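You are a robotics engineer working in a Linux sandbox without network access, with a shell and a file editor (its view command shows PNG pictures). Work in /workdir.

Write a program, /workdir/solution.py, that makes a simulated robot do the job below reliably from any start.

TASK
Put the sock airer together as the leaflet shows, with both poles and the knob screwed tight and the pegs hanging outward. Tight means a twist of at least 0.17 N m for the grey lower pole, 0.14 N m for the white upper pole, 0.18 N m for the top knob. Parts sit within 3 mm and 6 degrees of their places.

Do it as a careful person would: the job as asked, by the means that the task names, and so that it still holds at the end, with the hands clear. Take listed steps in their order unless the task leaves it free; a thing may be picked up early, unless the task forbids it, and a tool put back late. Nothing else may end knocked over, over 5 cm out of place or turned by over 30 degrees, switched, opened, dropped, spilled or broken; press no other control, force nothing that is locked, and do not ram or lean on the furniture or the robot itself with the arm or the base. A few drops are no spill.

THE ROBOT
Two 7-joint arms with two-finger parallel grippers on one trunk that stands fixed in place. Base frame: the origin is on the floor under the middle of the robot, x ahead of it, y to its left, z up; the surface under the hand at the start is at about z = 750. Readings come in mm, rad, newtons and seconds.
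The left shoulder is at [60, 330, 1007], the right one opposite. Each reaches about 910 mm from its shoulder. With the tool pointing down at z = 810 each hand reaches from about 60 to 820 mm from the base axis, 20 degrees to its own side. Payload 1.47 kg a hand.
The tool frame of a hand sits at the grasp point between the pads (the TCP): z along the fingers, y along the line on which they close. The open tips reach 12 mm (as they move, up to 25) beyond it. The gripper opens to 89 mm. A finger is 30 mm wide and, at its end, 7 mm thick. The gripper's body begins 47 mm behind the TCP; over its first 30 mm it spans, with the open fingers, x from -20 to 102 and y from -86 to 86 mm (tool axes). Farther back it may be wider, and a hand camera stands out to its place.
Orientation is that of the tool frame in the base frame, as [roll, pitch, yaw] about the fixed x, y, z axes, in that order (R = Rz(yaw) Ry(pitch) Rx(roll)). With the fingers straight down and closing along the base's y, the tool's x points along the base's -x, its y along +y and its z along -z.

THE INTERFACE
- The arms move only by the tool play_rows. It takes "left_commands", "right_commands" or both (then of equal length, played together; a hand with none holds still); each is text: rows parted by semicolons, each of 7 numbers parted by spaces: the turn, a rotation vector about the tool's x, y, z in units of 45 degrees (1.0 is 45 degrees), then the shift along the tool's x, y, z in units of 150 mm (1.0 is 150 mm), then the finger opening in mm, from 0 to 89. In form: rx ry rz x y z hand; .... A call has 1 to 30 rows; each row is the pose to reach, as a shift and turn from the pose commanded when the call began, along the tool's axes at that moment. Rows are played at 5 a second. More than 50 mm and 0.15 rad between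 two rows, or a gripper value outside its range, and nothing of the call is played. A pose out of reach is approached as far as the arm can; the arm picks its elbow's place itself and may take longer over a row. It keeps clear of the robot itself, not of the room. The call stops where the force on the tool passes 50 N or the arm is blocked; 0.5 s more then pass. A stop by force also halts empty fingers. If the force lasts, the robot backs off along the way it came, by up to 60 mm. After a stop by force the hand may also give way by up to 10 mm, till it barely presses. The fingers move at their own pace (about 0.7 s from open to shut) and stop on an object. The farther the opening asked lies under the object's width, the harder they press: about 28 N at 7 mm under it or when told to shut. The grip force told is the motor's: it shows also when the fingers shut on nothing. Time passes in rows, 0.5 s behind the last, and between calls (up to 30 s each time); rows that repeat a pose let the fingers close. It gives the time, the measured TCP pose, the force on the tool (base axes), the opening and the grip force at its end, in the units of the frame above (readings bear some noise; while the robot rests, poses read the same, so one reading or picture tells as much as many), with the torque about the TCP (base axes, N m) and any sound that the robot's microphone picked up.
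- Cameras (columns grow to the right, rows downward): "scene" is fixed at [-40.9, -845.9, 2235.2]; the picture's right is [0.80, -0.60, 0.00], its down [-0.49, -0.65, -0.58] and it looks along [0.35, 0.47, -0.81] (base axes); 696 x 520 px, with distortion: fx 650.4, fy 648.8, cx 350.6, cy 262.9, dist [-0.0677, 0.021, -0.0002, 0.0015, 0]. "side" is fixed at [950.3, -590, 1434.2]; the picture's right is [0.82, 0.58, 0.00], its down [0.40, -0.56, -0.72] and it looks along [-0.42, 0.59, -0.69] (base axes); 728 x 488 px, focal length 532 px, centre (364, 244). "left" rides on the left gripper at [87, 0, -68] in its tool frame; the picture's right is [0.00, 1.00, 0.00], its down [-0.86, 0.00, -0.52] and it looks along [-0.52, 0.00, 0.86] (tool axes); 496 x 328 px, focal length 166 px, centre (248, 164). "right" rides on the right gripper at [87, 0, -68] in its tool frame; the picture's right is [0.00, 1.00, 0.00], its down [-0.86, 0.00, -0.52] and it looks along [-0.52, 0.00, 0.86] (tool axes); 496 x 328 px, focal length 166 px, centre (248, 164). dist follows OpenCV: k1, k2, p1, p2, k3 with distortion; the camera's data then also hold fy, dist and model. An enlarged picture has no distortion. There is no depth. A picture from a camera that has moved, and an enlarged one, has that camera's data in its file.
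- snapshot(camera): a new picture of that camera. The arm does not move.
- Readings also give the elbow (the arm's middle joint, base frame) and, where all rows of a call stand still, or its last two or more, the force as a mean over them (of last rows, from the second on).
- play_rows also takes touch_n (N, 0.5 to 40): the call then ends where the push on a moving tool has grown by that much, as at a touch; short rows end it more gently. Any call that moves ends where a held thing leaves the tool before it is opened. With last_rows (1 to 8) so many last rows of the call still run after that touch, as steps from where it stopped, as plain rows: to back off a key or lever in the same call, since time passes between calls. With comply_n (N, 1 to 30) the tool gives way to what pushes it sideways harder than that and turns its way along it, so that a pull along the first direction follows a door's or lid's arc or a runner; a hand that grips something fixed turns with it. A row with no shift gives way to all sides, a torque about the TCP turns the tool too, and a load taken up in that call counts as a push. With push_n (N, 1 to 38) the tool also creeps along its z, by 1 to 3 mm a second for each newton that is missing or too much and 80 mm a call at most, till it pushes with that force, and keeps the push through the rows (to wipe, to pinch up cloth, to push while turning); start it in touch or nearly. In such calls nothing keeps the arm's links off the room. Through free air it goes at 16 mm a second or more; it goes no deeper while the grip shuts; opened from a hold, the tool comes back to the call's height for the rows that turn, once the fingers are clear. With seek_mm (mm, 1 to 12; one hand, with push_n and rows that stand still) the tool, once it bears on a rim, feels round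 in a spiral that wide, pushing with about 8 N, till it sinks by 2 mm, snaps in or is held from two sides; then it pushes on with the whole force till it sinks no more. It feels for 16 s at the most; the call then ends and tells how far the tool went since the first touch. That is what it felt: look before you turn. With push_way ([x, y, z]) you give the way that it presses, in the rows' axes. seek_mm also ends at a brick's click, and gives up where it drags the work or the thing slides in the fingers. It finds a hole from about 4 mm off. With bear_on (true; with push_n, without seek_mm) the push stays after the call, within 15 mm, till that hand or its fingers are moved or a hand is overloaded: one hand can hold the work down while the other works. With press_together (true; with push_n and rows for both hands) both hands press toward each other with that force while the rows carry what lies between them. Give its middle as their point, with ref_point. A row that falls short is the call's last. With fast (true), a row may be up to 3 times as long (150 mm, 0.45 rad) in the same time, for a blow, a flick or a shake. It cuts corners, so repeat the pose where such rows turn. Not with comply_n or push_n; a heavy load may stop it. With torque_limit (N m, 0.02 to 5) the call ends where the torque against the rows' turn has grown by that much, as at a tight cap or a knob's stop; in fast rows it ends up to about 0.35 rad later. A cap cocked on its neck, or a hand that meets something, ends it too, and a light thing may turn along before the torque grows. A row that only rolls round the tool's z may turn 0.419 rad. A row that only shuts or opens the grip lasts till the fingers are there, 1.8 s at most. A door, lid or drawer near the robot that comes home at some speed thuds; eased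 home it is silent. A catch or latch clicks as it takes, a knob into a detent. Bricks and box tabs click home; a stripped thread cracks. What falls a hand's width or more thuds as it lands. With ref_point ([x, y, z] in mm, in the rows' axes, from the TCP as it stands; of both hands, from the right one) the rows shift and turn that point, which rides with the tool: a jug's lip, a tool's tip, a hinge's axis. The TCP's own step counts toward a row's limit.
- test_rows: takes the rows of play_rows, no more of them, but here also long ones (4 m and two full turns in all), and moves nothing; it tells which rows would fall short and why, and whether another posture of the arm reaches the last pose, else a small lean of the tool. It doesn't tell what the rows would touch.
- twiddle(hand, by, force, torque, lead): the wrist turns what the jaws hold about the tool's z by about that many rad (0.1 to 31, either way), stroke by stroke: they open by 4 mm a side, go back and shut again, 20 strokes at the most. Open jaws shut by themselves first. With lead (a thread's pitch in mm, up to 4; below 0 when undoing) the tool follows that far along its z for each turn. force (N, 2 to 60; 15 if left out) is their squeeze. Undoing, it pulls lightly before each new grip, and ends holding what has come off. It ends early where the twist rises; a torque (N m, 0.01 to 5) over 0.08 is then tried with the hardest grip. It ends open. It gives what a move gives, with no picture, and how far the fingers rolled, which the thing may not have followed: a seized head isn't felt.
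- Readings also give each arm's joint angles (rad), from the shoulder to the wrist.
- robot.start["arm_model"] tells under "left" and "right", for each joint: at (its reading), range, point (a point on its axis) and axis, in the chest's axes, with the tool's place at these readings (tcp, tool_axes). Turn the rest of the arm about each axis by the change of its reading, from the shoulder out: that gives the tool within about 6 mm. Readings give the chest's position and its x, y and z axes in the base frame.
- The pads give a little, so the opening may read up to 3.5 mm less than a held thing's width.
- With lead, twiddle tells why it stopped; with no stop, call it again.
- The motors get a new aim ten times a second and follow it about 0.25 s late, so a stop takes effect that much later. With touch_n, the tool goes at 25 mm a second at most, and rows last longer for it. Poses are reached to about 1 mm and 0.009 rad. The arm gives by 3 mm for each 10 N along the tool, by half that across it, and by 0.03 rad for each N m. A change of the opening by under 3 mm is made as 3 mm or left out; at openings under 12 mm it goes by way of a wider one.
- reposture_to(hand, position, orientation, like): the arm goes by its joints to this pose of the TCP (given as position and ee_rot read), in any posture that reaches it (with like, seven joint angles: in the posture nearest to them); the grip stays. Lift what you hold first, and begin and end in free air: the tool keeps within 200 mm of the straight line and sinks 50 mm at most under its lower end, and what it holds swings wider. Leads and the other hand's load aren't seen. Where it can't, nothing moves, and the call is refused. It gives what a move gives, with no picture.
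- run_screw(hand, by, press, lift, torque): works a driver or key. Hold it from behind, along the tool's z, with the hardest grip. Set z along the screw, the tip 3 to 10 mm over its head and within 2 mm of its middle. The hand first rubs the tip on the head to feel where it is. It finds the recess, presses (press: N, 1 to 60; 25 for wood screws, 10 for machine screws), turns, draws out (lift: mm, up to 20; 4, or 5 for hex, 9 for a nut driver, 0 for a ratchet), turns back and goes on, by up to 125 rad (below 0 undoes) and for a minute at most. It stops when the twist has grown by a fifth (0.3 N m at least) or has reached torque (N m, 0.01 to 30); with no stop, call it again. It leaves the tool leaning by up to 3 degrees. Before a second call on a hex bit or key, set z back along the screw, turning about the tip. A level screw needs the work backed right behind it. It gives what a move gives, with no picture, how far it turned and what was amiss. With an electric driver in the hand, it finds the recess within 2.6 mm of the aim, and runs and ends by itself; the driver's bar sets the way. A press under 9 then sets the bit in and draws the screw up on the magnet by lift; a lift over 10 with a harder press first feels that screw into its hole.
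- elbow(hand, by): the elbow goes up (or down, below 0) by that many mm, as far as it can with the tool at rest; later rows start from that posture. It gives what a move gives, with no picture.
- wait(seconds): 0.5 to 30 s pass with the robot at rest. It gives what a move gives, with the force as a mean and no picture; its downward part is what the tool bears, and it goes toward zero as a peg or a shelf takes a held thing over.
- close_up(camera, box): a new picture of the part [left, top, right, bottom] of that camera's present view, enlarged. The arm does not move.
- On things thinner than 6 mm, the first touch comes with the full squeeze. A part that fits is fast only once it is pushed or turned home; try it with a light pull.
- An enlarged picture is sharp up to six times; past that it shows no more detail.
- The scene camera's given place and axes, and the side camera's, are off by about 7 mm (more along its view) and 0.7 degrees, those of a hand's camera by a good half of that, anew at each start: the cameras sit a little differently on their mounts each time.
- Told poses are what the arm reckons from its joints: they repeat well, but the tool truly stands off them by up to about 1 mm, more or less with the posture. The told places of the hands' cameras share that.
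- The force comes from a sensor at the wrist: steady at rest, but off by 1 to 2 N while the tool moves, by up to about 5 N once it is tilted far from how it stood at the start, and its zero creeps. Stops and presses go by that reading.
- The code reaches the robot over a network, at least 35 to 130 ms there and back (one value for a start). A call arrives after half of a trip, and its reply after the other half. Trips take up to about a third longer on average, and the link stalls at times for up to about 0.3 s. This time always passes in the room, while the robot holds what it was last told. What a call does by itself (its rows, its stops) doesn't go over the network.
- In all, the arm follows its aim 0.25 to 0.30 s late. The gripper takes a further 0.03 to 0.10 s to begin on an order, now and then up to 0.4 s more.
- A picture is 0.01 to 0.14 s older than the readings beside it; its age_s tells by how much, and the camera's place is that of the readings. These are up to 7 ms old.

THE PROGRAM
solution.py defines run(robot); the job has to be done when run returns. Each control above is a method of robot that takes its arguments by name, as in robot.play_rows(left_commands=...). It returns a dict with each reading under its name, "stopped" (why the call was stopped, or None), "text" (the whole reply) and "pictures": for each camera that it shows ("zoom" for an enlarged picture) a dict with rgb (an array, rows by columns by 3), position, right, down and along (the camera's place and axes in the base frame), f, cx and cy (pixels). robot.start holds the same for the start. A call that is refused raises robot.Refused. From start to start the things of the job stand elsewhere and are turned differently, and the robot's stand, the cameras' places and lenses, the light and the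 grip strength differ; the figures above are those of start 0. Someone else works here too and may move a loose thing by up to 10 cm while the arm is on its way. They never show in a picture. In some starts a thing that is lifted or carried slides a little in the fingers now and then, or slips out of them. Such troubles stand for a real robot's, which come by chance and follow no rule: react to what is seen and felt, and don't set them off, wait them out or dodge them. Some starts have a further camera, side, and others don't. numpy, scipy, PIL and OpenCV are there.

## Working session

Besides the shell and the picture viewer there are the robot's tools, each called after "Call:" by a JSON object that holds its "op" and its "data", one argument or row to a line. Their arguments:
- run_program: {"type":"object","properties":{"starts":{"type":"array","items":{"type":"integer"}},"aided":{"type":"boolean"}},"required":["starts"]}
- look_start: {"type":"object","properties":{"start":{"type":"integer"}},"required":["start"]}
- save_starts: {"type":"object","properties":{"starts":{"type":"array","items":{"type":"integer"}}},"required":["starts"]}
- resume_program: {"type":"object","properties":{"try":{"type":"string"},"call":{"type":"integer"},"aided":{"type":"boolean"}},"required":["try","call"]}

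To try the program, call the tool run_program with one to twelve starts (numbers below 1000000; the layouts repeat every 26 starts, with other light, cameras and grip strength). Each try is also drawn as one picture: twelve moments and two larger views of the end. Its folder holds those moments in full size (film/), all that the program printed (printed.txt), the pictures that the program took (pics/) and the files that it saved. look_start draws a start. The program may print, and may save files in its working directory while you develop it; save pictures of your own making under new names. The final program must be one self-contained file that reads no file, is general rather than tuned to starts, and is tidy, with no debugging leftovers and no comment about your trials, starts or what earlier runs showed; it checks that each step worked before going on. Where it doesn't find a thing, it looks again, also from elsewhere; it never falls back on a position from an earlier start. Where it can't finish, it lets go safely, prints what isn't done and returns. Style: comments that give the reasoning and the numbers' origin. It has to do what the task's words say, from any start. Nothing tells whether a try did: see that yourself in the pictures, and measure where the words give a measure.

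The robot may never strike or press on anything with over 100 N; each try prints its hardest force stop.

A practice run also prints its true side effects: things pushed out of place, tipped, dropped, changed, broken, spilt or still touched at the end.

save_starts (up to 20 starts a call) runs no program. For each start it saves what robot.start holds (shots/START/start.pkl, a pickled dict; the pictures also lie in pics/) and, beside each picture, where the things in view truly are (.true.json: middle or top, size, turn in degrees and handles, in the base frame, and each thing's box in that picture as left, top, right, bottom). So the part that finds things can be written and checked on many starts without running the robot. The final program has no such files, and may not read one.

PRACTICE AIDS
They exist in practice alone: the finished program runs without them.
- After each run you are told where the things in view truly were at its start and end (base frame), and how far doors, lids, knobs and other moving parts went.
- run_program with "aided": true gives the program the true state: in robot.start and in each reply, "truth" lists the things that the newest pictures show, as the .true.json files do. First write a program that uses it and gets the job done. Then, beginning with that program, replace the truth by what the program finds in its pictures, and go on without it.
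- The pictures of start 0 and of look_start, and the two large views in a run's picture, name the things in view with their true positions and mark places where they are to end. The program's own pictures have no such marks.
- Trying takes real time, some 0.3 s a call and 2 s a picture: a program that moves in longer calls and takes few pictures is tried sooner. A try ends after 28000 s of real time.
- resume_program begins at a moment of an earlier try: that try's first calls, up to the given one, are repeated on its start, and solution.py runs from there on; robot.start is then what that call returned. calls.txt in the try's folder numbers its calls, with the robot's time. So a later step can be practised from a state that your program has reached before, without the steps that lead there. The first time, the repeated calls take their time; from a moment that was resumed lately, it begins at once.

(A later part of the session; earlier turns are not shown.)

```bash
cd /workdir; cat src/g_survey.py src/h_handle.py
```

```text
# ----------------------------------------------------------------------------------------
# Finding things.
# ----------------------------------------------------------------------------------------
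FLAT = (1e-4, 1e-4, 0.1, 10, 10, 0.4)       # how a thing that stands on the table is free to move
FINE = (6, 4, 3, 2, 1.5, 1, 0.7)            # mm within which edges are looked for, round by round
# Shares of a shape's edges that are found: about 0.9 where it is, under 0.5 where it is not.
SURE, LIKELY, DOUBTFUL = 0.88, 0.7, 0.55


def white_balance(rgb):
    """Gains that turn the table grey: it makes up most of the pixels that are nearly so."""
    pixels = rgb[40:200, 100:400].reshape(-1, 3).astype(float) + 1
    pixels = pixels[(pixels.min(1) > 0.72 * pixels.max(1)) & (pixels.mean(1) > min(60, np.median(pixels)))]
    return 1 / np.median(pixels / pixels.mean(1)[:, None], 0) if len(pixels) else 1.0


def find_flat(shape, views, low, high, yaws=(0,), step=6.0, others=()):
    """The likeliest place of a thing that stands on the table."""
    lies = [shift(z=TABLE_Z) @ turn(yaw * DEG * Z) for yaw in yaws]
    guesses = [Body(shape, T) for _, T in sweep(shape, lies, views, low, high, others, step, most=3)]
    for body in guesses:
        fit([body], views, {body: FLAT}, (12, 9, 6, 4, 3, 2), others)
    return max(guesses, key=lambda body: body.quality)


def lies_of(shape, fallen):
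    """How a part may rest, at a height halfway between the table's and a board's."""
    turns = [np.eye(4), turn(np.pi * X)][:1 + fallen] * (shape is not ARM)
    if fallen and shape not in (DISH, DISC):
        turns += [turn(yaw * DEG * Z) @ turn(k * np.pi / 2 * X)
                  for yaw in range(0, 360, 12) for k in (1, -1)[:1 + (shape is ARM)]]
    return [shift(z=TABLE_Z + BOARD_THICK / 2 - Body(shape, T).lowest) @ T for T in (T @ pose(-shape.middle) for T in turns)]


def shakes_of(shape):
    """Changes of pose from which a fit is begun anew, in case it has settled on the wrong edges."""
    yaws = {HUB: range(0, 60, 10), PEG: (0, 30, -30, 60, -60)}.get(shape, [0])
    spins = [about(shape.middle, turn(yaw * DEG * Z)) for yaw in yaws]
    return spins + [T for way in (Z, -Z, X, -X, Y, -Y) for T in (about(shape.middle, turn(8 / shape.radius * way)), pose(5 * way))]


class Survey(Scene):
    def measure(self, body, views, starts=None, slack=None):
        """Fits one body, from as many of the starts as it takes, and gives the fit's quality.
        Of fits that are about equally good, that from the earliest start counts.

        Views from a single station hardly tell depth, so there the body stays near its start.
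        """
        slack = slack or ((0.15, 5) if len({view.station for view in views}) > 1 else (0.005, 0.3))
        others = [other for other in self.things + self.held
                  if other is not body and norm(other.middle - body.middle) < other.shape.radius + 200]
        results = []
        for body.T in starts or [body.T @ shake for shake in shakes_of(body.shape)]:
            results.append((fit([body], views, {body: slack}, FINE, others), body.T))
            if body.quality > SURE + 0.06 * (body.shape is HUB):        # its outline fits at any turn
                break
        best = max(quality for quality, _ in results)
        body.quality, body.T = next(result for result in results if result[0] > best - (0.04 if body.shape is not HUB else 1e-6))
        return body.quality

    def measure_flat(self, body, views):
        """Fits a loose part by sliding and turning it as it lies, and gives the fit's quality."""
        ground = Frame(pose(body.middle))
        body.ride_on(ground)
        rise = 0.1 if views[1:] else STATION_SLACK[1]       # a lone station cannot drift, so the part does instead
        fit([body], views, {ground: (0.005, 0.005, 0.1, 10, 10, rise)}, FINE, self.things)
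        body.ride_on(None)
        return body.quality

    def lay_down(self, body, views):
        """Takes a part into the list of loose ones. Its height, which pictures tell least well, is
        evened to what it lies on."""
        under = body.corners * (1, 1, 0) + (TABLE_Z + BOARD_THICK / 2) * Z
        boarded = np.minimum(self.board.distance(under), self.rack.distance(under)) < 0
        drop = min(body.lowest - TABLE_Z - BOARD_THICK * boarded, key=abs)
        if abs(drop) < 6 and not (body.shape is ARM and body.T[2, 2] > 0.9):
            body.T = shift(z=-drop) @ body.T
            self.measure_flat(body, views)
        self.loose.append(body)
        note("found", body)  #DEV

    def overviews(self, hand, aside=0.0):
        """Views over one hand's half of the table from three places, each with enlarged tiles."""
        views, y = [], (self.board.T[1, 3] + self.rack.T[1, 3]) / 2 - 30
        for x, out, z, lean in ((470, 130, 1100, 14), (620, 280, 1080, 0), (450, 400, 1100, 14)):
            wide = self.overview(hand, (x - abs(aside) / 2, y + hand.sign * (out + aside), z), lean)
            if wide:
                tiles = [hand.look((x, y + hand.sign * (270 + aside), TABLE_Z), 135) for x in (470, 700)]
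                views += filter(None, [wide, *tiles])
        return views

    def find_fixtures(self):
        views, self.fixtures = [], [Body(UNSURVEYED, shift(z=TABLE_Z))]
        for hand in self.hands:
            hand.line(shift(z=max(0, 1090 - hand.T[2, 3])) @ hand.T)
            self.go_home(hand)
        for hand in self.hands:
            hand.gains = white_balance(self.overview(hand, (480, 140 * hand.sign, 1120), 22).rgb)
            views.append(hand.look())
        foot = find_flat(FOOT, views, (400, -300), (850, 300), step=5)
        y = foot.T[1, 3]
        leaflet = find_flat(LEAFLET, views, (650, y - 250), (1000, y + 250), range(-32, 33, 4))
        self.board = find_flat(BOARD, views[:1], (420, y + 150), (750, y + 450), range(-12, 13, 3))
        self.rack = find_flat(RACK, views[1:], (420, y - 350), (750, y - 80), range(-12, 13, 3))
        self.fixtures = [leaflet, self.board, self.rack, Body(TROLLEY, pose(self.board.T[:3, 3])),
                         Body(LAUNDRY, pose(self.rack.T[:3, 3])), *self.fixtures]
        self.airer.T = pose(foot.T[:3, 3])
        self.fitted = [Body(FOOT, np.eye(4), self.airer)]
        note(foot, *self.fixtures)  #DEV
        return views

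    def calibrate(self):
        """Finds how the cameras sit on the hands, from views of the foot and of the fingertips."""
        foot, views, tips = self.fitted[0], [], []
        for hand in self.hands:
            for roll, bearing, lean in ((0, 180, 42), (-100, 130, 35), (-50, 180, 8), (30, 110, 42), (110, 190, 25)):
                for less in (1, 0.7, 0.4):
                    slant = (35 + less * (lean - 35)) * DEG     # 260 mm up, the fingers clear the poles
                    T = gaze(foot.middle, 260 / np.cos(slant), np.pi + hand.sign * less * (bearing - 180) * DEG,
                             slant, hand.sign * roll * less * DEG)
                    if self.visit(hand, T, hand.chain.posture(T, swivels=[0.0]), 12):
                        views += [hand.look(foot.middle, 85), hand.look(foot.middle, 20)]
                        break
            self.overview(hand, foot.middle + (-170, 0, 290), 0)
            for opening, sides in ((30, [0]), (WIDE_OPEN, [-47, 47])):
                hand.fingers(opening)
                seen = [hand.look(apply(hand.T, (0, y, tip_of(opening) - 14)), 26) for y in sides]
                for view in seen:
                    view.own, view.station = [], Frame(shift(1e4 * (1 + len(tips))))
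                    tips.append(Body(fingertips(hand.width), view.station.T))
                views += seen
        free = {hand.mount: (0.005, 2.5) for hand in self.hands} | {self.airer: (1e-4, 1e-4, 1e-4, 10, 10, 0.3)}
        free |= {view.station: STATION_SLACK for view in views if view.own}
        fit([foot, *tips], views, free, (10, 8, 6, 4, 3, 2, 1.5, 1, 1, 0.7))
        note("calibrated", len(views), foot, [round(float(b.quality), 2) for b in tips], *[inv(CAMERA_MOUNT) @ h.mount.T for h in self.hands])  #DEV

    def missing(self, shape):
        return (6 if shape in (ARM, PEG) else 1) - sum(body.shape is shape for body in self.loose + self.fitted + self.held)

    def racked_arm(self, x, views):
        """The best fit of an arm in the rack's notch at x, in which it may have swung and slid."""
        arm = Body(ARM, self.rack.T @ shift(x, 50.5, 27.7 + TABLE_Z - self.rack.T[2, 3]) @ turn(-90 * DEG * Z))
        near = best_views(views, arm.corners)
        for changes in ([about(17 * X, turn(yaw * DEG * Z)) for yaw in (0, 4, -4, 8, -8)], map(shift, (0, 4, -4, 9, -9))):
            arm = max((Body(ARM, arm.T @ change) for change in changes), key=lambda arm: self.measure_flat(arm, near))
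        return arm

    def find(self, shape, views, low, high, fallen=False):
        """Adds the parts of a shape that the views show between low and high (x, y) to the loose ones."""
        low, racked = np.maximum(low, self.rack.T[:2, 3] + TABLE_CORNER - (15, 60)), shape is ARM and not fallen
        if shape is PEG:
            guesses = find_tinted(PEG, views, low, high, self.things, self.missing(PEG) + 1)
        elif racked:
            guesses = [self.racked_arm(x, views) for x in range(-125, 126, 50)]
        else:
            wide = list({view.station: view for view in sorted(views, key=lambda v: -v.f)}.values())
            guesses = [Body(shape, T) for _, T in sweep(shape, lies_of(shape, fallen), wide, low, high,
                                                        self.loose + self.fitted, most=10 if fallen else 4)]
        for body in guesses * (not racked):
            near = best_views(views, body.corners)
            if self.measure(body, near, [body.T]) > 0.4 or shape is ARM:
                self.measure(body, near)
        enough = LIKELY if shape is ARM else DOUBTFUL       # wood grain gives a straight bar half of its edges
        for body in sorted(guesses, key=lambda body: -body.quality):
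            alone = all(other.distance(body.middle[None])[0] > 1 and body.gap(other, 1) > -3.5
                        for other in self.loose + self.fitted)
            if body.quality > enough and body.lowest > TABLE_Z - 6 and alone and self.missing(shape):
                self.lay_down(body, best_views(views, body.corners))

    def take_stock(self, hand, shapes, aside=0.0, fallen=False):
        """Looks for parts all over one hand's half of the table."""
        views, fixture = self.overviews(hand, aside), self.board if hand is self.left else self.rack
        fit([fixture], [view for view in views if view.f < 1.2 * FOCAL], {fixture: FLAT}, (9, 6, 4, 3, 2, 1))
        for shape in shapes:
            self.find(shape, views, fixture.middle[:2] - (230, 310), fixture.middle[:2] + (340, 310), fallen)

    def look_for(self, shape, spot, span):
        """Looks for a part within span of a spot, from three sides."""
        spot = np.array([*spot[:2], TABLE_Z + 15])
        views = self.look_round(self.hands_for(spot)[0], spot, span + shape.radius, 3, 190 + span, spread=40)
        for fallen in (False, True)[:1 + (shape is not PEG)]:
            if len(views) > 1 and self.missing(shape):
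                self.find(shape, views, spot[:2] - span, spot[:2] + span, fallen)

    def search(self, shape):
        """Looks for a part all over the table, then again from elsewhere."""
        for aside, hand in itertools.product((0, -90, 70), self.hands[::-1 if shape in (ARM, PEG) else 1]):
            self.take_stock(hand, [shape], aside, fallen=aside != 0)
            if any(body.shape is shape for body in self.loose):
                return
        raise Trouble(f"the {shape.name} is nowhere to be seen")

    def lose(self, body):
        """Strikes a part from the scene, as it is not where it was thought to be."""
        note("LOST", body)  #DEV
        self.last_seen.append((body.shape, body.middle))
        self.loose, self.fitted = ([other for other in bodies if other is not body] for bodies in (self.loose, self.fitted))
        for hand in self.hands:
            hand.held = None if hand.held is body else hand.held

    def refit_airer(self, views, blockers=()):
        """Follows the airer, which may have slid a little, and its hub, which turns freely at first.
        It counts as there if one of its parts shows clearly. White edges are easily mistaken, while
        of the foot little but a dark stud on a dark ground shows under the dish."""
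        blockers = [*blockers, *self.fitted, *self.held]
        wheel = [body for body in self.fitted if body.shape in (HUB, ARM)]
        start, results = shift(z=TABLE_Z - self.airer.T[2, 3]) @ self.airer.T, []
        for yaw in sorted(range(-30, 31, 5), key=abs) if wheel else ():
            self.airer.T = start @ turn(yaw * DEG * Z)
            results.append((fit(wheel, views, {self.airer: FLAT}, (6, 4, 2, 1.5, 1), blockers) - abs(yaw) / 1000, self.airer.T))
            if results[-1][0] > (0.75 if wheel[2:] else 0.92):
                break
        self.airer.T = max(results, key=lambda result: result[0], default=(0, start))[1]
        parts = [body for body in self.fitted if body.shape is not PEG]
        fit(parts, views, {self.airer: FLAT}, FINE[3:] if wheel else FINE, blockers)
        found = any(body.quality > (0.4 if body.shape is FOOT else LIKELY if body.shape.tint == "white" else DOUBTFUL)
                    for body in parts)
        if not found:
            self.airer.T = start
        note("airer", found, self.airer.T, len(results), [round(float(b.quality), 2) for b in parts])  #DEV
        return found

    def find_airer(self):
        """Finds the airer anew by its foot, from high enough to clear it wherever it stands."""
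        middle, far = self.airer.T[:3, 3], round(320 + self.fitted[-1].middle[2] - TABLE_Z)
        for span, hand in itertools.product((130, 260), self.hands[::1 if middle[1] > 0 else -1]):
            views = self.look_round(hand.other if hand.held else hand, middle, span + 40, 3, far, self.fitted,
                                    leans=(12, 30), spread=30)
            if views:
                foot = find_flat(FOOT, views, middle[:2] - span, middle[:2] + span, step=4)
                self.airer.T = shift(*foot.T[:2, 3] - self.airer.T[:2, 3]) @ self.airer.T
                if self.refit_airer(views):
                    return
        self.airer.T = pose(middle, self.airer.T[:3, :3])
        raise Trouble("the airer is not to be seen")


# ----------------------------------------------------------------------------------------
# Handling: taking, passing and setting down.
# ----------------------------------------------------------------------------------------
HOVER = 45.0        # the last mm before a grasp are gone straight, by feel
TOUCH = 6.0         # N: well over the 1 to 2 N by which the force is off while the tool moves


class Handling(Survey):
    def access(self, hand, T, width, ways, part=None, need=1.0, spares=(12, 7, 4)):
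        """Whether the hand can shut on a part or open at T, coming and going along the ways.

        Gives the widest opening that is clear and the joints at the first way's far end, or None.
        """
        obstacles = [body for body in self.bodies if body is not part]
        shut = [Body(gripper(round(width)), pose(share * way) @ T) for way in ways for share in (0.25, 0.5, 1)]
        if not hand.chain.may_reach(T) or self.gap([Body(shut[0].shape, T), *shut], obstacles, 3, need) < need:
            return None
        for spare in spares:
            opening = min(WIDE_OPEN, round(width + 2 * spare))
            movers = [Body(gripper(opening), T @ shift(z=-back)) for back in (0, 10, 25, HOVER)]
            if self.gap(movers, obstacles + [part] * bool(part), 3, need) >= need:
                q = hand.chain.posture(*[pose(way) @ T for way in ways], T)
                if q is None or min(self.limb_gap(hand, joints, False) for joints in (q, hand.chain.solve(T, q))) < 8:
                    return None
                return opening, q
        return None

    def reach(self, hand, T, opening, q):
        """Travels to T with that opening, by way of home if the fingers have no room for it where they are."""
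        if self.gap([Body(gripper(opening), hand.T)], self.obstacles(hand)) < 5:
            self.go_home(hand)
        hand.fingers(opening)
        self.travel(hand, T, q)

    def untried(self, T):
        return not any(close(T, other, 8, 0.25) for other in self.misses)

    def picks(self, body, spare=10):
        """The ways worth trying to take a part where it lies: cost, hand, grasp and tool pose."""
        skews = (0, 0.2, -0.2) if body.shape is PEG else (0,)       # a peg rolls that far as the pads shut on it
        for grasp, spin in itertools.product(grasps_of(body.shape), spins_of(body.shape)):
            square = body.world @ spin @ grasp.T
            for skew, hand in itertools.product(skews, self.hands) if square[2, 2] < -0.55 else ():
                T = shift(z=11 * abs(skew)) @ square @ about(tip_of(grasp.width) * Z, turn(skew * X))
                outward = T[:3, 3] - hand.shoulder
                if hand.chain.may_reach(T, spare) and (not skew or grasp.width < 15) and self.untried(T):
                    awkward = angle(T[:3, 2], -Z) + 0.1 * angle(T[:2, 0], outward[:2]) ** 2 + 8 * abs(skew)
                    yield grasp.cost + awkward + max(0, -hand.sign * T[1, 3]) / 100, hand, grasp, T

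    def close_on(self, hand, T, grasp, body):
        """Goes the last way to T by feel and shuts the fingers; backs off if the part is not between them."""
        opening, began = hand.opening, T @ shift(z=5 - HOVER)
        stopped = hand.line(began, touch_n=TOUCH) or hand.line(T, 4, touch_n=TOUCH)
        if stopped and apart(hand.T, T)[0] < 3:     # the tips have met what the part lies on
            stopped = hand.line(hand.T @ shift(z=-1))
        if not stopped:
            hand.fingers(0)
        if stopped or not max(1.5, grasp.width - 5) < hand.width < grasp.width + 6:
            width = hand.width
            hand.fingers(opening)
            hand.line(began, 10)
            self.misses.append(T)
            raise Trouble(f"the fingers {'met something' if stopped else f'shut to {width} mm'} at the {body.shape.name}")
        body.ride_on(hand)
        hand.held, hand.grasp = body, grasp

    def pick(self, hand, body, grasp, T, opening, q):
        note("PICK", hand.side, body, "w", grasp.width, "cost", grasp.cost, grasp.final, T, opening)  #DEV
        self.reach(hand, T @ shift(z=-HOVER), opening, q)
        # It may have been moved meanwhile. Its height is known, so one picture tells where it is.
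        relative = inv(body.T) @ T
        quality = self.measure_flat(body, [hand.look(body.middle, body.shape.radius + 5)])
        moved = (body.T @ relative - T)[:3, 3]
        note("hover", quality, moved)  #DEV
        try:
            if quality < DOUBTFUL or norm(moved) > 5:
                self.misses.append(T)
                raise Trouble(f"the {body.shape.name} is not where it was")
            self.close_on(hand, body.T @ relative if body.shape in (ARM, PEG) else pose(moved) @ T, grasp, body)
        except Trouble:
            self.lose(body)
            raise
        self.loose.remove(body)
        # The pads centre and square what they shut on.
        planned = min((inv(spin @ grasp.T) for spin in spins_of(body.shape)), key=lambda T: apart(T, body.T)[1])
        starts = [planned, body.T]
        stopped = hand.line(shift(z=15) @ hand.aim, 3, touch_n=12) or hand.line(shift(z=HOVER - 15) @ hand.aim, 10)
        if stopped:
            raise Trouble(f"lifting the {body.shape.name} was stopped: {stopped}")
        self.check_held(hand, starts)

    def ways_out(self, body):
        """The free ways for a part to slide, those first that leave most room for the fingers."""
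        others = [other for other in self.bodies if other is not body]
        picks = sorted(self.picks(body, -60), key=lambda pick: pick[0])[:90:3]

        def free(way):
            path = [Body(body.shape, pose(share * way + 4 * Z) @ body.world) for share in (0.3, 0.6, 1)]
            inward = self.edge_distance(body.middle + way) >= min(45, self.edge_distance(body.middle))
            return inward and self.gap(path, others, 1) >= 0

        def gain(way):
            hands = [Body(gripper(min(WIDE_OPEN, round(grasp.width + 14))), pose(way + 3 * Z) @ T)
                     for _, hand, grasp, T in picks if hand.chain.may_reach(pose(way + HOVER * Z) @ T, 10)]
            return sum(self.gap([hand], others, 5, 3) > 3 for hand in hands) - norm(way) / 20 - way[0] / 200

        ways = [far * (self.rack.T @ turn(yaw * DEG * Z))[:3, 0] for far in (20, 35, 55, 80) for yaw in range(0, 360, 30)]
        return sorted(filter(free, ways), key=gain, reverse=True)

    def drag_out(self, body):
        """Slides a part that the fingers cannot get round into the open, and tells whether there was a way to.
        The shut fingertips push it from behind, or for want of room draw it along under them."""
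        middle = apply(body.world, (17, 0, -5) if body.shape is PEG else body.shape.middle)     # a peg, by its clip
        top = middle + 99 * Z * (1 - body.entry(middle + 99 * Z, middle[None], 0)[0])
        tools = list(itertools.product((15, 25, 40, 0), (0, 0.3, 0.6), self.hands_for(top), (90, -90, 0, 45, -45)))
        for way, (back, lean, hand, yaw) in itertools.product(self.ways_out(body)[:12], tools):
            toward = unit((top - self.airer.T[:3, 3] if lean > 0.5 else hand.shoulder - top) * (1, 1, 0))
            T = pose(top - back * unit(way)) @ turn(lean * cross(Z, toward)) @ turn(yaw * DEG * Z) @ DOWN @ shift(z=-tip_of(0))
            T = shift(z=top[2] + (-4 if back else 3) - Body(gripper(0), T).lowest) @ T
            way = way + max(0, back - 10) * unit(way)
            if self.untried(T) and (access := self.access(hand, T, 0, [-HOVER * T[:3, 2], way], body, spares=[0])):
                note("DRAG", hand.side, body, way, T, back)  #DEV
                self.misses.append(T)
                self.reach(hand, T @ shift(z=-HOVER), *access)
                stopped = hand.line(T, 4, touch_n=TOUCH)
                if back and not stopped:
                    hand.line(pose(way) @ T, 3, touch_n=TOUCH)
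                elif stopped or hand.line(T @ shift(z=12), 1, touch_n=3):
                    hand.line(pose(way) @ hand.aim, 3, push_n=4)
                hand.line(hand.T @ shift(z=-HOVER), 10)
                return True
        return False

    def check_held(self, hand, starts=()):
        """Measures how a part sits in the fingers. The hand's own camera sees the plane in which
        it may slide edge-on, so it can only confirm; if it does not, the other hand has to look."""
        body = hand.held
        before, starts = body.T, [*starts, body.T]
        views = [hand.look(body.middle, body.shape.radius + 8)]
        if self.measure(body, views, starts) < LIKELY:
            body.T, shown = before, shift(440, 40 * hand.sign, 1060 + body.shape.radius / 2) @ DOWN
            self.visit(hand, shown, hand.chain.posture(shown), 15)
            middle, views = apply(hand.T, tip_of(hand.width) * Z), [hand.look(body.middle, body.shape.radius + 8)]
            views += self.look_round(hand.other, middle, 1.6 * body.shape.radius, 2, 280, [body], views, leans=(50, 70))
            starts += [starts[0] @ shake for shake in shakes_of(body.shape)]
            if body.shape.tint in ("orange", "teal", "blue"):
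                starts += [inv(hand.T) @ T for _, T in carve(body.shape, views, middle, 0.7 * body.shape.radius, self.things)]
            pivots = [about(tip_of(hand.width) * Z, turn(a * DEG * Y)) @ before for a in (25, -25, 45, -45, 70, -70)]
            self.measure(body, views, starts + pivots)
        note("held", body.quality, len(views), inv(before) @ body.T)  #DEV
        if body.quality < DOUBTFUL:
            body.T = before
            self.set_down(hand)
            raise Trouble(f"how the {body.shape.name} sits in the fingers is not to be seen")

    def let_go(self, hand, opening, carrier=None):
        """Opens the fingers, by a little first so as not to flick the part, and backs off."""
        if hand.held and hand.held.carrier is hand:
            hand.held.ride_on(carrier)
        hand.held = None
        hand.fingers(min(opening, hand.width + 8))
        hand.aim = hand.T
        hand.fingers(opening)
        hand.line(hand.aim @ shift(z=-HOVER), 10)

    def meeting(self, giver, given, taken):
        """Where the part is best passed on, above the airer's top: its pose, and each arm's joints; or None."""
        taker = giver.other
        if norm(given.pads - taken.pads) < 15 or any(
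                Body(gripper(min(WIDE_OPEN, round(given.width + more))), given.T).gap(
                    Body(gripper(min(WIDE_OPEN, round(taken.width + 20 - more))), taken.T), 5) < 4 for more in (0, 20)):
            return None
        middle = (given.pads + taken.pads) / 2
        facing = swing(given.T[:3, 2] - taken.T[:3, 2], -giver.sign * Y) @ pose(-middle)
        x, y = self.airer.T[:2, 3]
        poses = [shift(x + 20, y / 2 + aside, 1050) @ turn(yaw * DEG * Z) @ turn(roll * DEG * Y) @ facing
                 for aside in (-90, 0) for yaw in (0, 25, -25) for roll in range(0, 360, 30)]
        ahead = unit(0.4 * X - Z)
        for P in sorted(poses, key=lambda P: -round(apply(P, middle + given.T[:3, 2] + taken.T[:3, 2]) @ ahead - apply(P, middle) @ ahead, 1))[:36]:
            A, B = P @ given.T, P @ taken.T
            qa = giver.chain.posture(A, A @ shift(z=-HOVER))
            qb = None if qa is None else taker.chain.posture(B @ shift(z=-HOVER), B)
            if qb is not None:
                limbs = giver.chain.limbs(qa)[:, None] - taker.chain.limbs(taker.chain.solve(B, qb))
                hands = [Body(gripper(WIDE_OPEN), T) for T in (A, B)]
                if min((norm(limbs) - LIMB_RADII - LIMB_RADII[:, None]).min(), self.gap(hands, self.bodies),
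                       self.limb_gap(giver, qa, False), self.limb_gap(taker, qb, False)) > 20:
                    return P, qa, qb
        return None

    def hand_over(self, giver, taken, P, qa, qb):
        body, taker = giver.held, giver.other
        note("PASS", giver.side, body.shape.name, "to w", taken.width, taken.T, taken.final, P)  #DEV
        if self.hand_gap(giver, qa, 25) < 25:
            self.go_home(taker)
        self.travel(giver, P @ inv(body.T), qa)
        self.reach(taker, P @ taken.T @ shift(z=-HOVER), min(WIDE_OPEN, round(taken.width + 20)), qb)
        before = body.T
        self.measure(body, [hand.look(body.middle, body.shape.radius + 5) for hand in (taker, giver)])
        note("passing", body.quality, inv(before) @ body.T)  #DEV
        if body.quality < DOUBTFUL or apart(before, body.T)[1] > 0.35:
            raise Trouble(f"the {body.shape.name} has shifted in the fingers")
        self.close_on(taker, body.world @ taken.T, taken, body)
        self.let_go(giver, giver.width + 20)
        body.T = inv(taken.T)
        self.check_held(taker)

    def set_down(self, hand):
        """Lowers what the hand holds onto a free spot, upright if it can stand, and lets go."""
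        body = hand.held
        tools = [turn(yaw * DEG * Z) @ DOWN for yaw in range(-90, 91, 45)]
        upright = [spin @ inv(body.T) for spin in spins_of(body.shape)[::2]] * (body.shape not in (ARM, PEG))
        spots = lattice(self.rack.T[:2, 3] - (130, 160), self.board.T[:2, 3] + (130, 260), 20).reshape(-1, 2)
        spots = spots[np.argsort(norm(spots - hand.home[:2, 3] - (130, 0)))]
        for group, spot in itertools.product((upright, tools), spots):
            around = circle(12) * (body.shape.radius + 5) + (*spot, TABLE_Z)
            under, over = (np.min([other.distance(around + z * Z) for other in self.bodies], 0) for z in (4, 14))
            if over.min() < 5 or under.min() < 0 <= under.max():
                continue
            for tool in group:
                placed = Body(body.shape, tool @ body.T)
                T = shift(*spot - placed.middle[:2], TABLE_Z + BOARD_THICK * (under.min() < 0) + 4 - placed.lowest) @ tool
                if access := self.access(hand, T, hand.width, [HOVER * Z, -HOVER * T[:3, 2]]):
                    note("SET DOWN", hand.side, body.shape.name, T)  #DEV
                    self.travel(hand, shift(z=HOVER) @ T, access[1])
                    hand.line(shift(z=-30) @ T, 2, touch_n=4)
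                    self.let_go(hand, access[0])
                    return self.lose(body)
        raise Trouble(f"there is no room to set the {body.shape.name} down")
```

```bash
cd /workdir; cat src/z_job.py
```

```text
# ----------------------------------------------------------------------------------------
# The job.
# ----------------------------------------------------------------------------------------
class Step:
    """A step of the leaflet: parts of a shape go down over depth mm onto a base, to their seats
    in the airer's frame. Threaded parts stop short by their thread and are then twisted tight."""

    def __init__(self, shape, base, height, depth, radius=0.0, twist=0.0):
        self.shape, self.base, self.depth, self.twist, self.central = shape, base, depth, twist, not radius
        self.seats = [spin @ shift(radius, 0, height) for spin in SIXTHS[:6 if radius else 1]]


# Each height is that of the parts under it.
STEPS = [Step(DISH, FOOT, 16, 18), Step(LOWER, FOOT, 20, 14, twist=0.17), Step(UPPER, LOWER, 90, 13, twist=0.14),
         Step(HUB, UPPER, 155, 58), Step(ARM, HUB, 175, 26, radius=22), Step(DISC, UPPER, 185, 28),
         Step(KNOB, UPPER, 201, 12, twist=0.18), Step(PEG, ARM, 185, 15, radius=120)]
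# An arm droops over the hub's rim till the knob clamps it, and a peg leans by the play in its socket.
DROOP = {ARM: about(18 * X, turn(4 * DEG * Y)), PEG: turn(5 * DEG * Y)}
THREAD = 9.0            # mm, at most, by which a threaded part stands proud before it is turned
TWIST_MARGIN = 0.07     # N m: the wrist's torque reading is off by up to 0.03
LOW = (45, 58, 70)      # degrees off the vertical from which a camera sees under a hovering part
PASS_COST = 1.5         # what passing a part to the other hand counts, against an awkward grasp


class Job(Handling):
    def __init__(self, robot):
        super().__init__(robot)
        self.seats = {}         # where each fitted part belongs
        self.pending = None     # the part that is on the airer, but not yet seen to sit or not yet tight
        self.last_hold = None   # the hand and the grasp with which that was put on
        self.landings = 0       # how often the present part has landed on a rim
        self.mishaps = Trouble, robot.Refused

    # -- getting ready --
    def survey(self):
        self.loose = []
        self.find_fixtures()
        self.calibrate()
        self.seats[self.fitted[0]] = np.eye(4)
        for aside, hand in itertools.product((0, -90), self.hands):
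            shapes = (DISH, HUB, DISC, KNOB, LOWER, UPPER) if hand is self.left else (ARM, PEG)
            if shapes := list(filter(self.missing, shapes)):
                self.take_stock(hand, shapes, aside)
        self.fixtures = [body for body in self.fixtures if body.shape is not UNSURVEYED]
        for body in [body for body in self.loose if body.shape is PEG and body.quality < LIKELY]:
            self.loose.remove(body)     # it may lie another way up
            self.look_for(PEG, body.middle, 35)

    def site(self):
        """Where the foot is best drawn to: both hands have to reach over the whole airer, whose
        arms should not roof over the parts that are needed after them."""
        now = self.airer.T[:3, 3]
        front = self.rack.T[0, 3] + TABLE_CORNER[0] + 90      # its rim 15 mm from the table's edge
        later = [body.middle[:2] for body in self.loose if body.shape in (DISC, KNOB, PEG)]

        def cost(spot):
            far = sum(max(0, norm(spot[:2] - hand.shoulder[:2]) - 530) for hand in self.hands)
            return far + 2 * max([0] + [210 - norm(spot[:2] - part) for part in later]) + 0.2 * norm(spot - now)

        spots = lattice((front, now[1] - 60, TABLE_Z), (max(front, now[0]), now[1] + 60, TABLE_Z), 10).reshape(-1, 3)
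        for spot in sorted([now, *spots], key=cost):
            way = [Body(FOOT, pose(place)) for place in np.linspace(spot, now, 6, endpoint=False)]
            if spot is now or all(foot.gap(body, 15) > 12 for foot in way for body in self.fixtures + self.loose):
                return spot

    def draw_foot(self):
        """Slides the foot to its site. It is too heavy to lift; a pad pushes its stud, which lies
        loosely between the fingers, so that the hand may lean for reach."""
        for _ in range(3):
            foot, way = self.fitted[0], self.site() - self.airer.T[:3, 3]
            note("DRAW", way)  #DEV
            if norm(way) < 25:
                return
            hands = self.hands[::1 if foot.middle[1] > 0 else -1]
            for lean, hand, k in itertools.product((0, 0.17, 0.3), hands, (1, -1)):
                approach = apply(turn(lean * unit(cross(foot.middle - hand.shoulder, Z))), -Z)
                T = frame_zy(apply(foot.world, (20 + 18 * lean) * Z) - tip_of(20) * approach, approach, k * way)
                access = self.access(hand, T, 12, [-HOVER * approach, way, way / 2], foot)
                if access:
                    break
            else:
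                raise Trouble("the foot is out of reach")
            self.reach(hand, T @ shift(z=-HOVER), 20, access[1])
            before = foot.middle
            if self.refit_airer([hand.look(before, 85)]) and norm(foot.middle - before) < 4:
                if not hand.line(T, 4, touch_n=TOUCH):
                    hand.line(pose(way + 14 * unit(way)) @ T, 5, touch_n=25)    # 6 mm of play, and the arm gives 8
                    if hand.force @ unit(way) < -4:                             # the foot drags with about 10 N
                        self.airer.T = shift(*(hand.T - T)[:2, 3] - 6 * unit(way)[:2]) @ self.airer.T
                    hand.line(pose(-5 * unit(way)) @ hand.T)
                hand.line(hand.T @ shift(z=-HOVER), 10)
            self.find_airer()
        raise Trouble("the foot does not follow the hand")

    # -- fetching a part --
    def free_seats(self, step):
        return [seat for seat in step.seats if not any(self.seats[body] is seat for body in self.fitted)]

    def fitting(self, hand, grasp, step):
        """A free seat that the hand reaches with that grasp while the other can watch: the seat,
        the tool's pose there, the opening and the joints above it; or None.

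        The loose hub tips under two arms on one side, so they are kept in balance; else they go on
        from the left, so as not to roof over the rack. Pegs go on from the right, since those
        that are passed to the left hand find the seats on the left easiest.
        """
        options = [(seat, self.airer.T @ seat @ spin @ grasp.T)
                   for seat in self.free_seats(step) * grasp.final for spin in spins_of(step.shape)]

        def cost(option):
            outward = apply(self.airer.T, option[0][:3, 3]) - hand.shoulder
            load = sum((self.seats[body] for body in self.fitted if body.shape is ARM), option[0])[:2, 0]
            order = {PEG: outward[1] / 15, ARM: 20 * (norm(load) > 1.1) - norm(outward) / 30}.get(step.shape, 0)
            return angle(option[1][:2, 0], outward[:2]) / 2 - 3 * option[1][:2, 2] @ unit(outward[:2]) + order

        for seat, T in sorted(options, key=cost):
            ways = [(step.depth + 30) * Z, -HOVER * T[:3, 2]]
            # Lining up may lean the tool by 4 degrees, which moves the wrist by 20 mm.
            if all(hand.chain.may_reach(pose(way) @ T, 20) for way in ways):
                if access := self.access(hand, T, grasp.width, ways, need=0.5):
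                    with hand.supposed(access[1]), hand.other.supposed(hand.other.home_joints):
                        watched = step.shape is not PEG or any(
                            q is not hand.other.q for _, q in self.viewpoints(hand.other, self.mouth(step, seat), leans=LOW))
                    if watched:
                        return seat, T, *access
        return None

    def planner(self, step):
        """Gives plan(hand, grasp, passes): the next move on the way from that grasp to a seat
        with just so many passes from hand to hand, or None."""
        firm = sorted(grasps_of(step.shape), key=lambda grasp: grasp.cost + angle(grasp.T[:3, 2], -Z) * grasp.final)
        firm = [grasp for grasp in firm if step.shape is not PEG or grasp.cost < 0.7]

        @functools.cache
        def plan(hand, grasp, passes):
            if not passes:
                return self.fitting(hand, grasp, step)
            for taken in firm:
                if norm(taken.pads - grasp.pads) > 25 * (step.shape is PEG) and plan(hand.other, taken, passes - 1):
                    for spin in spins_of(step.shape)[::2]:
                        if meeting := self.meeting(hand, grasp, taken.spun(spin)):
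                            return taken.spun(spin), *meeting
            return None

        return plan

    def take(self, step, plan):
        """Picks up the part of that step that is easiest to bring to a seat."""
        if not any(body.shape is step.shape for body in self.loose):
            self.search(step.shape)
        parts = sorted((body for body in self.loose if body.shape is step.shape),
                       key=lambda body: norm(body.middle - self.airer.T[:3, 3]))
        for body in parts:
            options = [(cost + PASS_COST * passes, passes, *pick) for cost, *pick in self.picks(body) for passes in range(4)]
            accesses = {}
            for _, passes, hand, grasp, T in sorted(options, key=lambda option: option[0]):
                if passes or grasp.final:
                    if id(T) not in accesses:
                        accesses[id(T)] = self.access(hand, T, grasp.width, [-HOVER * T[:3, 2], HOVER * Z], body)
                    # For want of a plan with up to two passes, the part is taken to be set down in the open.
                    if (accesses[id(T)] and (passes == 3 or plan(hand, grasp, passes))
                            and self.route(hand, T @ shift(z=-HOVER), accesses[id(T)][1], False)):
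                        return self.pick(hand, body, grasp, T, *accesses[id(T)])
            note("no grasp", body, len(accesses), sum(map(bool, accesses.values())))  #DEV
        if not any(self.drag_out(body) for body in parts if body.shape in (PEG, DISC) or abs(body.world[2, 2]) < 0.5):
            self.misses.clear()
        for body in parts:
            self.lose(body)
        raise Trouble(f"there is no getting at the {step.shape.name}")

    def fetch(self, step):
        """Gets a part of that step into a hand that can fit it; gives the hand and the fitting."""
        if not self.held:
            self.take(step, self.planner(step))
        for _ in range(4):
            hand, plan = self.left if self.left.held else self.right, self.planner(step)
            grasp = Grasp(inv(hand.held.T), hand.width, final=hand.grasp.final)
            if fitting := plan(hand, grasp, 0):
                return hand, *fitting
            passing = plan(hand, grasp, 1) or plan(hand, grasp, 2)
            if not passing:
                break
            self.hand_over(hand, *passing)
        self.set_down(self.left if self.left.held else self.right)
        raise Trouble(f"the {step.shape.name} cannot be fitted as it is held")

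    # -- fitting it --
    def mouth(self, step, seat):
        """The top of what a part goes down over."""
        return apply(self.airer.T @ seat, step.depth * Z)

    def base_of(self, step, seat):
        return min((body for body in self.fitted if body.shape is step.base),
                   key=lambda body: norm(body.middle - apply(self.airer.T, seat[:3, 3])))

    def place_of(self, step, seat, body):
        """Where a part belongs, going by its base as that was measured. A round part keeps its turn."""
        base = self.base_of(step, seat)
        place = base.world @ inv(self.seats[base]) @ seat
        if not step.central:
            return place
        return pose(place[:3, 3]) @ swing(body.world[:3, 2], place[:3, 2]) @ pose(R=body.world[:3, :3])

    def line_up(self, hand, step, seat):
        """Measures the held part and its base in the same pictures, so that the errors of the
        arms' readings cancel, and gives the tool's pose with the part seated."""
        body, base = hand.held, self.base_of(step, seat)
        point, radius = self.mouth(step, seat), max(55, body.shape.radius + 10)
        but = [body, *self.fitted] * (body.shape is not PEG)        # only a post is small enough to be hidden
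        views = [hand.look(point, radius) or hand.look()]
        for enough in (LIKELY, DOUBTFUL):
            views += self.look_round(hand.other, point, radius, 2, but=but, seen=views, leans=LOW)
            found = self.refit_airer(views)
            if found and self.measure(body, views) > enough:
                break
        else:
            hand.line(shift(z=HOVER) @ hand.aim, 10)
            if not found:
                self.find_airer()
            raise Trouble(f"the {body.shape.name if found else 'airer'} is not where it was")
        if base.shape is ARM:       # it has 2 degrees of play in its slot
            starts = [base.T @ turn(way) for way in (0 * Z, 0.02 * Z, -0.02 * Z, 0.02 * Y, -0.02 * Y)]
            self.measure(base, views, starts, (0.005, 0.02, 0.03, 0.5, 0.2, 0.3))
        free = {view.station: STATION_SLACK for view in views[1:]}
        free |= {body: (0.1, 3) if views[1:] else (0.005, 0.3), self.airer: (1e-4, 1e-4, 0.02, 2, 2, 0.5),
                 base: (0.002 if step.central else 0.015, 0.3)}
        near = [other for other in self.fitted if other is base or other.distance(point[None], 99)[0] < 60]
        fit([body, *near], views, free, (2, 1.5, 1, 0.7, 0.7), self.fitted)
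        note("lined up", len(views), body.quality, hand.grasp.T @ body.T, "base", base.quality, inv(self.seats[base]) @ base.T, self.airer.T[2, 3])  #DEV
        return self.place_of(step, seat, body) @ inv(body.T)

    def lift_off(self, hand, step, T, why):
        hand.line(shift(z=T[2, 3] + step.depth + 20 - hand.T[2, 3]) @ hand.T, 4, touch_n=12)
        raise Trouble(f"the {step.shape.name} {why}")

    def insert(self, hand, step, T):
        """Lowers the held part to T by feel. If it lands on a rim, it feels round for the way in; but
        rubbing would turn the wheel, so an arm or a peg is lifted, to be lined up anew."""
        def proud():
            return hand.T[2, 3] - T[2, 3] - THREAD * bool(step.twist)

        # From the third attempt on, the aim goes round by the golden angle, as far out as a part has play.
        aside = apply(turn(2.4 * self.landings * Z), 0.9 * (self.landings > 1) * X)
        hand.trim(pose(aside + (step.depth + 3) * Z) @ T, step=3, touch_n=TOUCH)
        hand.line(shift(z=-9) @ hand.aim, 1, touch_n=3) or hand.line(shift(z=4 - step.depth) @ hand.aim, 2, touch_n=4)
        note("proud", (hand.T - T)[:3, 3], hand.force)  #DEV
        if proud() > 2.5 and step.central:
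            hand.play([hand.aim] * 2, push_n=6, seek_mm=2.5, push_way=(-hand.T[2, :3]).tolist())
            note("proud after seek", (hand.T - T)[:3, 3])  #DEV
        if proud() > 2.8 or hand.width < 1.5:
            self.landings += 1
            self.lift_off(hand, step, T, "does not go down")
        # What is let go under pressure jumps.
        hand.line(shift(z=max(T[2, 3], hand.T[2, 3]) - hand.aim[2, 3]) @ hand.aim)
        if not step.central:        # held far from its mouth, it may have swung up instead of going down
            body, before = hand.held, hand.held.T
            views = [eye.look(body.middle, body.shape.radius + 15) for eye in self.hands]
            self.measure(body, list(filter(None, views)), [before])
            note("down", body.quality, body.seen, inv(before) @ body.T)  #DEV
            if body.quality < 0.45 or not close(before, body.T, 3.5, 0.1):
                self.landings, body.T = self.landings + 1, before
                self.lift_off(hand, step, T, "has shifted in the fingers")

    def sits(self, step, body, proud):
        """Whether a part is seen in its place, at most proud mm over it. In doubt, a hand looks from more sides."""
        seat, others = self.seats[body], self.fitted
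        point, radius = apply(self.place_of(step, seat, body), body.shape.middle), max(55, body.shape.radius + 15)
        hand = min(self.hands, key=lambda hand: norm(hand.T[:3, 3] - point))
        views = [view for view in (hand.look(point, radius), hand.other.look(point, radius)) if view]
        for again in (False, True):
            if again:
                views += self.look_round(hand, point, radius, 2, but=self.fitted, seen=views, leans=(45, 58))
            self.fitted = [other for other in others if other is not body]
            found = self.refit_airer(views, [body])
            self.fitted, place = others, self.place_of(step, seat, body)
            starts = [shift(z=z) @ place @ DROOP.get(body.shape, np.eye(4)) @ shake
                      for shake in shakes_of(body.shape)[:1 + 8 * (again or body.shape is HUB)] for z in (0, 5, 10, step.depth)]
            self.measure(body, views, [inv(self.airer.T) @ T for T in starts])
            off = inv(self.place_of(step, seat, body)) @ body.world
            note("INSPECT", body, len(views), off, "z %.1f" % body.T[2, 3])  #DEV
            # No part has more than 1 mm of play: one that has missed stands aside by its stud's width.
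            if (body.quality > (DOUBTFUL if again else LIKELY) and off[2, 3] < proud and norm(off[:2, 3]) < 5
                    and norm(turn_of(off)) < (6 if body.shape is PEG else 9) * DEG):
                return True
        if body.quality > DOUBTFUL:
            return False
        body.T = seat
        self.lose(body) if found else self.find_airer()
        raise Trouble(f"the {step.shape.name} is not to be seen in its place")

    def take_back(self, step, body):
        """Takes a badly seated part off again. It is eased straight first: cocked, it would lift its base along."""
        hand, grasp = self.last_hold
        T, seated = body.world @ grasp.T, self.place_of(step, self.seats[body], body) @ grasp.T
        access = self.access(hand, T, grasp.width, [-HOVER * T[:3, 2]], body, need=0)
        if not access:
            raise Trouble(f"the {body.shape.name} sits badly and is out of reach")
        self.reach(hand, T @ shift(z=-HOVER), *access)
        self.close_on(hand, T, grasp, body)
        self.fitted.remove(body)
        hand.line(seated, 1, touch_n=4)
        self.lift_off(hand, step, seated, "does not sit in its place")

    def put_on(self, step):
        hand, seat, T, opening, q = self.fetch(step)
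        body = hand.held
        note("FIT", hand.side, step.shape.name, seat[:3, 3], T)  #DEV
        self.travel(hand, shift(z=step.depth + 30) @ T, q)
        for _ in range(3):
            if hand.line(shift(z=step.depth + 9) @ T, 5, touch_n=TOUCH):
                hand.line(shift(z=8) @ hand.T)
            guess, T = T, self.line_up(hand, step, seat)
            if close(guess, T, 6, 0.1):
                break
        self.insert(hand, step, T)
        self.pending, self.seats[body], self.last_hold = body, seat, (hand, Grasp(inv(body.T), hand.width, final=True))
        self.fitted.append(body)
        self.let_go(hand, opening, self.airer)

    def tighten(self, step, body):
        """Screws a part down from straight above till the twist is reached, and sees that it is down."""
        grasp = grasps_of(step.shape)[0]
        axis = apply(body.world, grasp.pads)
        options = [(hand, shift(*axis[:2], body.world[2, 3]) @ spin @ grasp.T)
                   for hand in sorted(self.hands, key=lambda hand: norm(hand.T[:3, 3] - axis))
                   for spin in sorted(spins_of(step.shape), key=lambda spin: -(spin @ grasp.T)[0, 0])]
        for hand, T in options:
            if access := self.access(hand, T, grasp.width, [HOVER * Z], body, need=0.5):
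                break
        else:
            raise Trouble(f"the {step.shape.name} is out of reach")
        if step.shape is KNOB:      # the arms may swing round with it
            self.go_home(hand.other)
        self.reach(hand, shift(z=HOVER) @ T, *access)
        tight, stopped = False, hand.line(T, 4, touch_n=TOUCH)
        for _ in range(4):
            if not stopped:
                reply = hand.call("twiddle", hand=hand.side, by=18, force=20, torque=step.twist + TWIST_MARGIN, lead=1.25)
                tight = "rose to the torque" in reply["text"]
                stopped = reply["stopped"] or "stopped:" in reply["text"]
        self.let_go(hand, access[0])
        if not self.sits(step, body, 2.5) or not tight:
            raise Trouble(f"the {step.shape.name} is not screwed tight")
        for part in self.fitted:        # all are clamped now
            part.T = self.seats[part]

    def fit_part(self, step):
        if self.pending not in self.fitted:
            self.put_on(step)
        body = self.pending
        if not self.sits(step, body, 3.5 + THREAD * bool(step.twist)):
            self.take_back(step, body)
        if step.twist:
            self.tighten(step, body)
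        if body.shape is HUB:       # the airer's frame turns with its slots
            self.airer.T = pose(self.airer.T[:3, 3]) @ turn(heading(body.world) * Z)
        if step.central:
            body.T = self.seats[body]
        self.pending, self.landings = None, 0

    # -- the whole --
    def recover(self):
        """After trouble: sees what the hands still hold, and how, and looks for what has gone missing."""
        for hand in self.hands:
            if hand.held:
                hand.fingers(0)
                if hand.width < 1.5:
                    self.lose(hand.held)
                else:
                    self.check_held(hand)
        while self.last_seen and not self.held:
            self.look_for(*self.last_seen.pop(), 125)

    def persist(self, action, *arguments, attempts=12):
        for attempt in range(attempts):
            try:
                if attempt:
                    self.recover()
                return action(*arguments)
            except self.mishaps:
                note("TROUBLE", sys.exc_info()[1])  #DEV
                if attempt == attempts - 1:
                    raise

    def assemble(self):
        self.persist(self.survey)
        checkpoint(self, "survey")  #DEV
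        self.persist(self.draw_foot)
        self.build()

    def build(self):
        for step in STEPS:
            while self.free_seats(step):
                checkpoint(self, step.shape.name[:4] + str(len(self.free_seats(step))))  #DEV
                self.persist(self.fit_part, step)
        # A push of 2 N on an arm's end may have undone a thread. The knob's twist passes through all three.
        checkpoint(self, "last")  #DEV
        self.pending = next(body for body in self.fitted if body.shape is KNOB)
        self.persist(self.fit_part, next(step for step in STEPS if step.shape is KNOB))
        checkpoint(self, "end")  #DEV

    def leave(self):
        """Sets down what the hands still hold, and takes them clear."""
        for hand in sorted(self.hands, key=lambda hand: not hand.held):
            with contextlib.suppress(*self.mishaps):
                if hand.held:
                    self.set_down(hand)
                self.go_home(hand)


def run(robot):
    job = Job(robot)
    globals()["_SCENE"] = job  #DEV
    try:
        job.assemble()
        print("The airer is put together.")
    except job.mishaps as mishap:
        left = [f"{len(job.free_seats(step))} x {step.shape.name}" for step in STEPS if job.free_seats(step)]
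        print(f"Not done: {mishap}. Still to fit: {', '.join(left) or 'nothing'}. The threads have not had their last check.")
    finally:
        job.leave()
```

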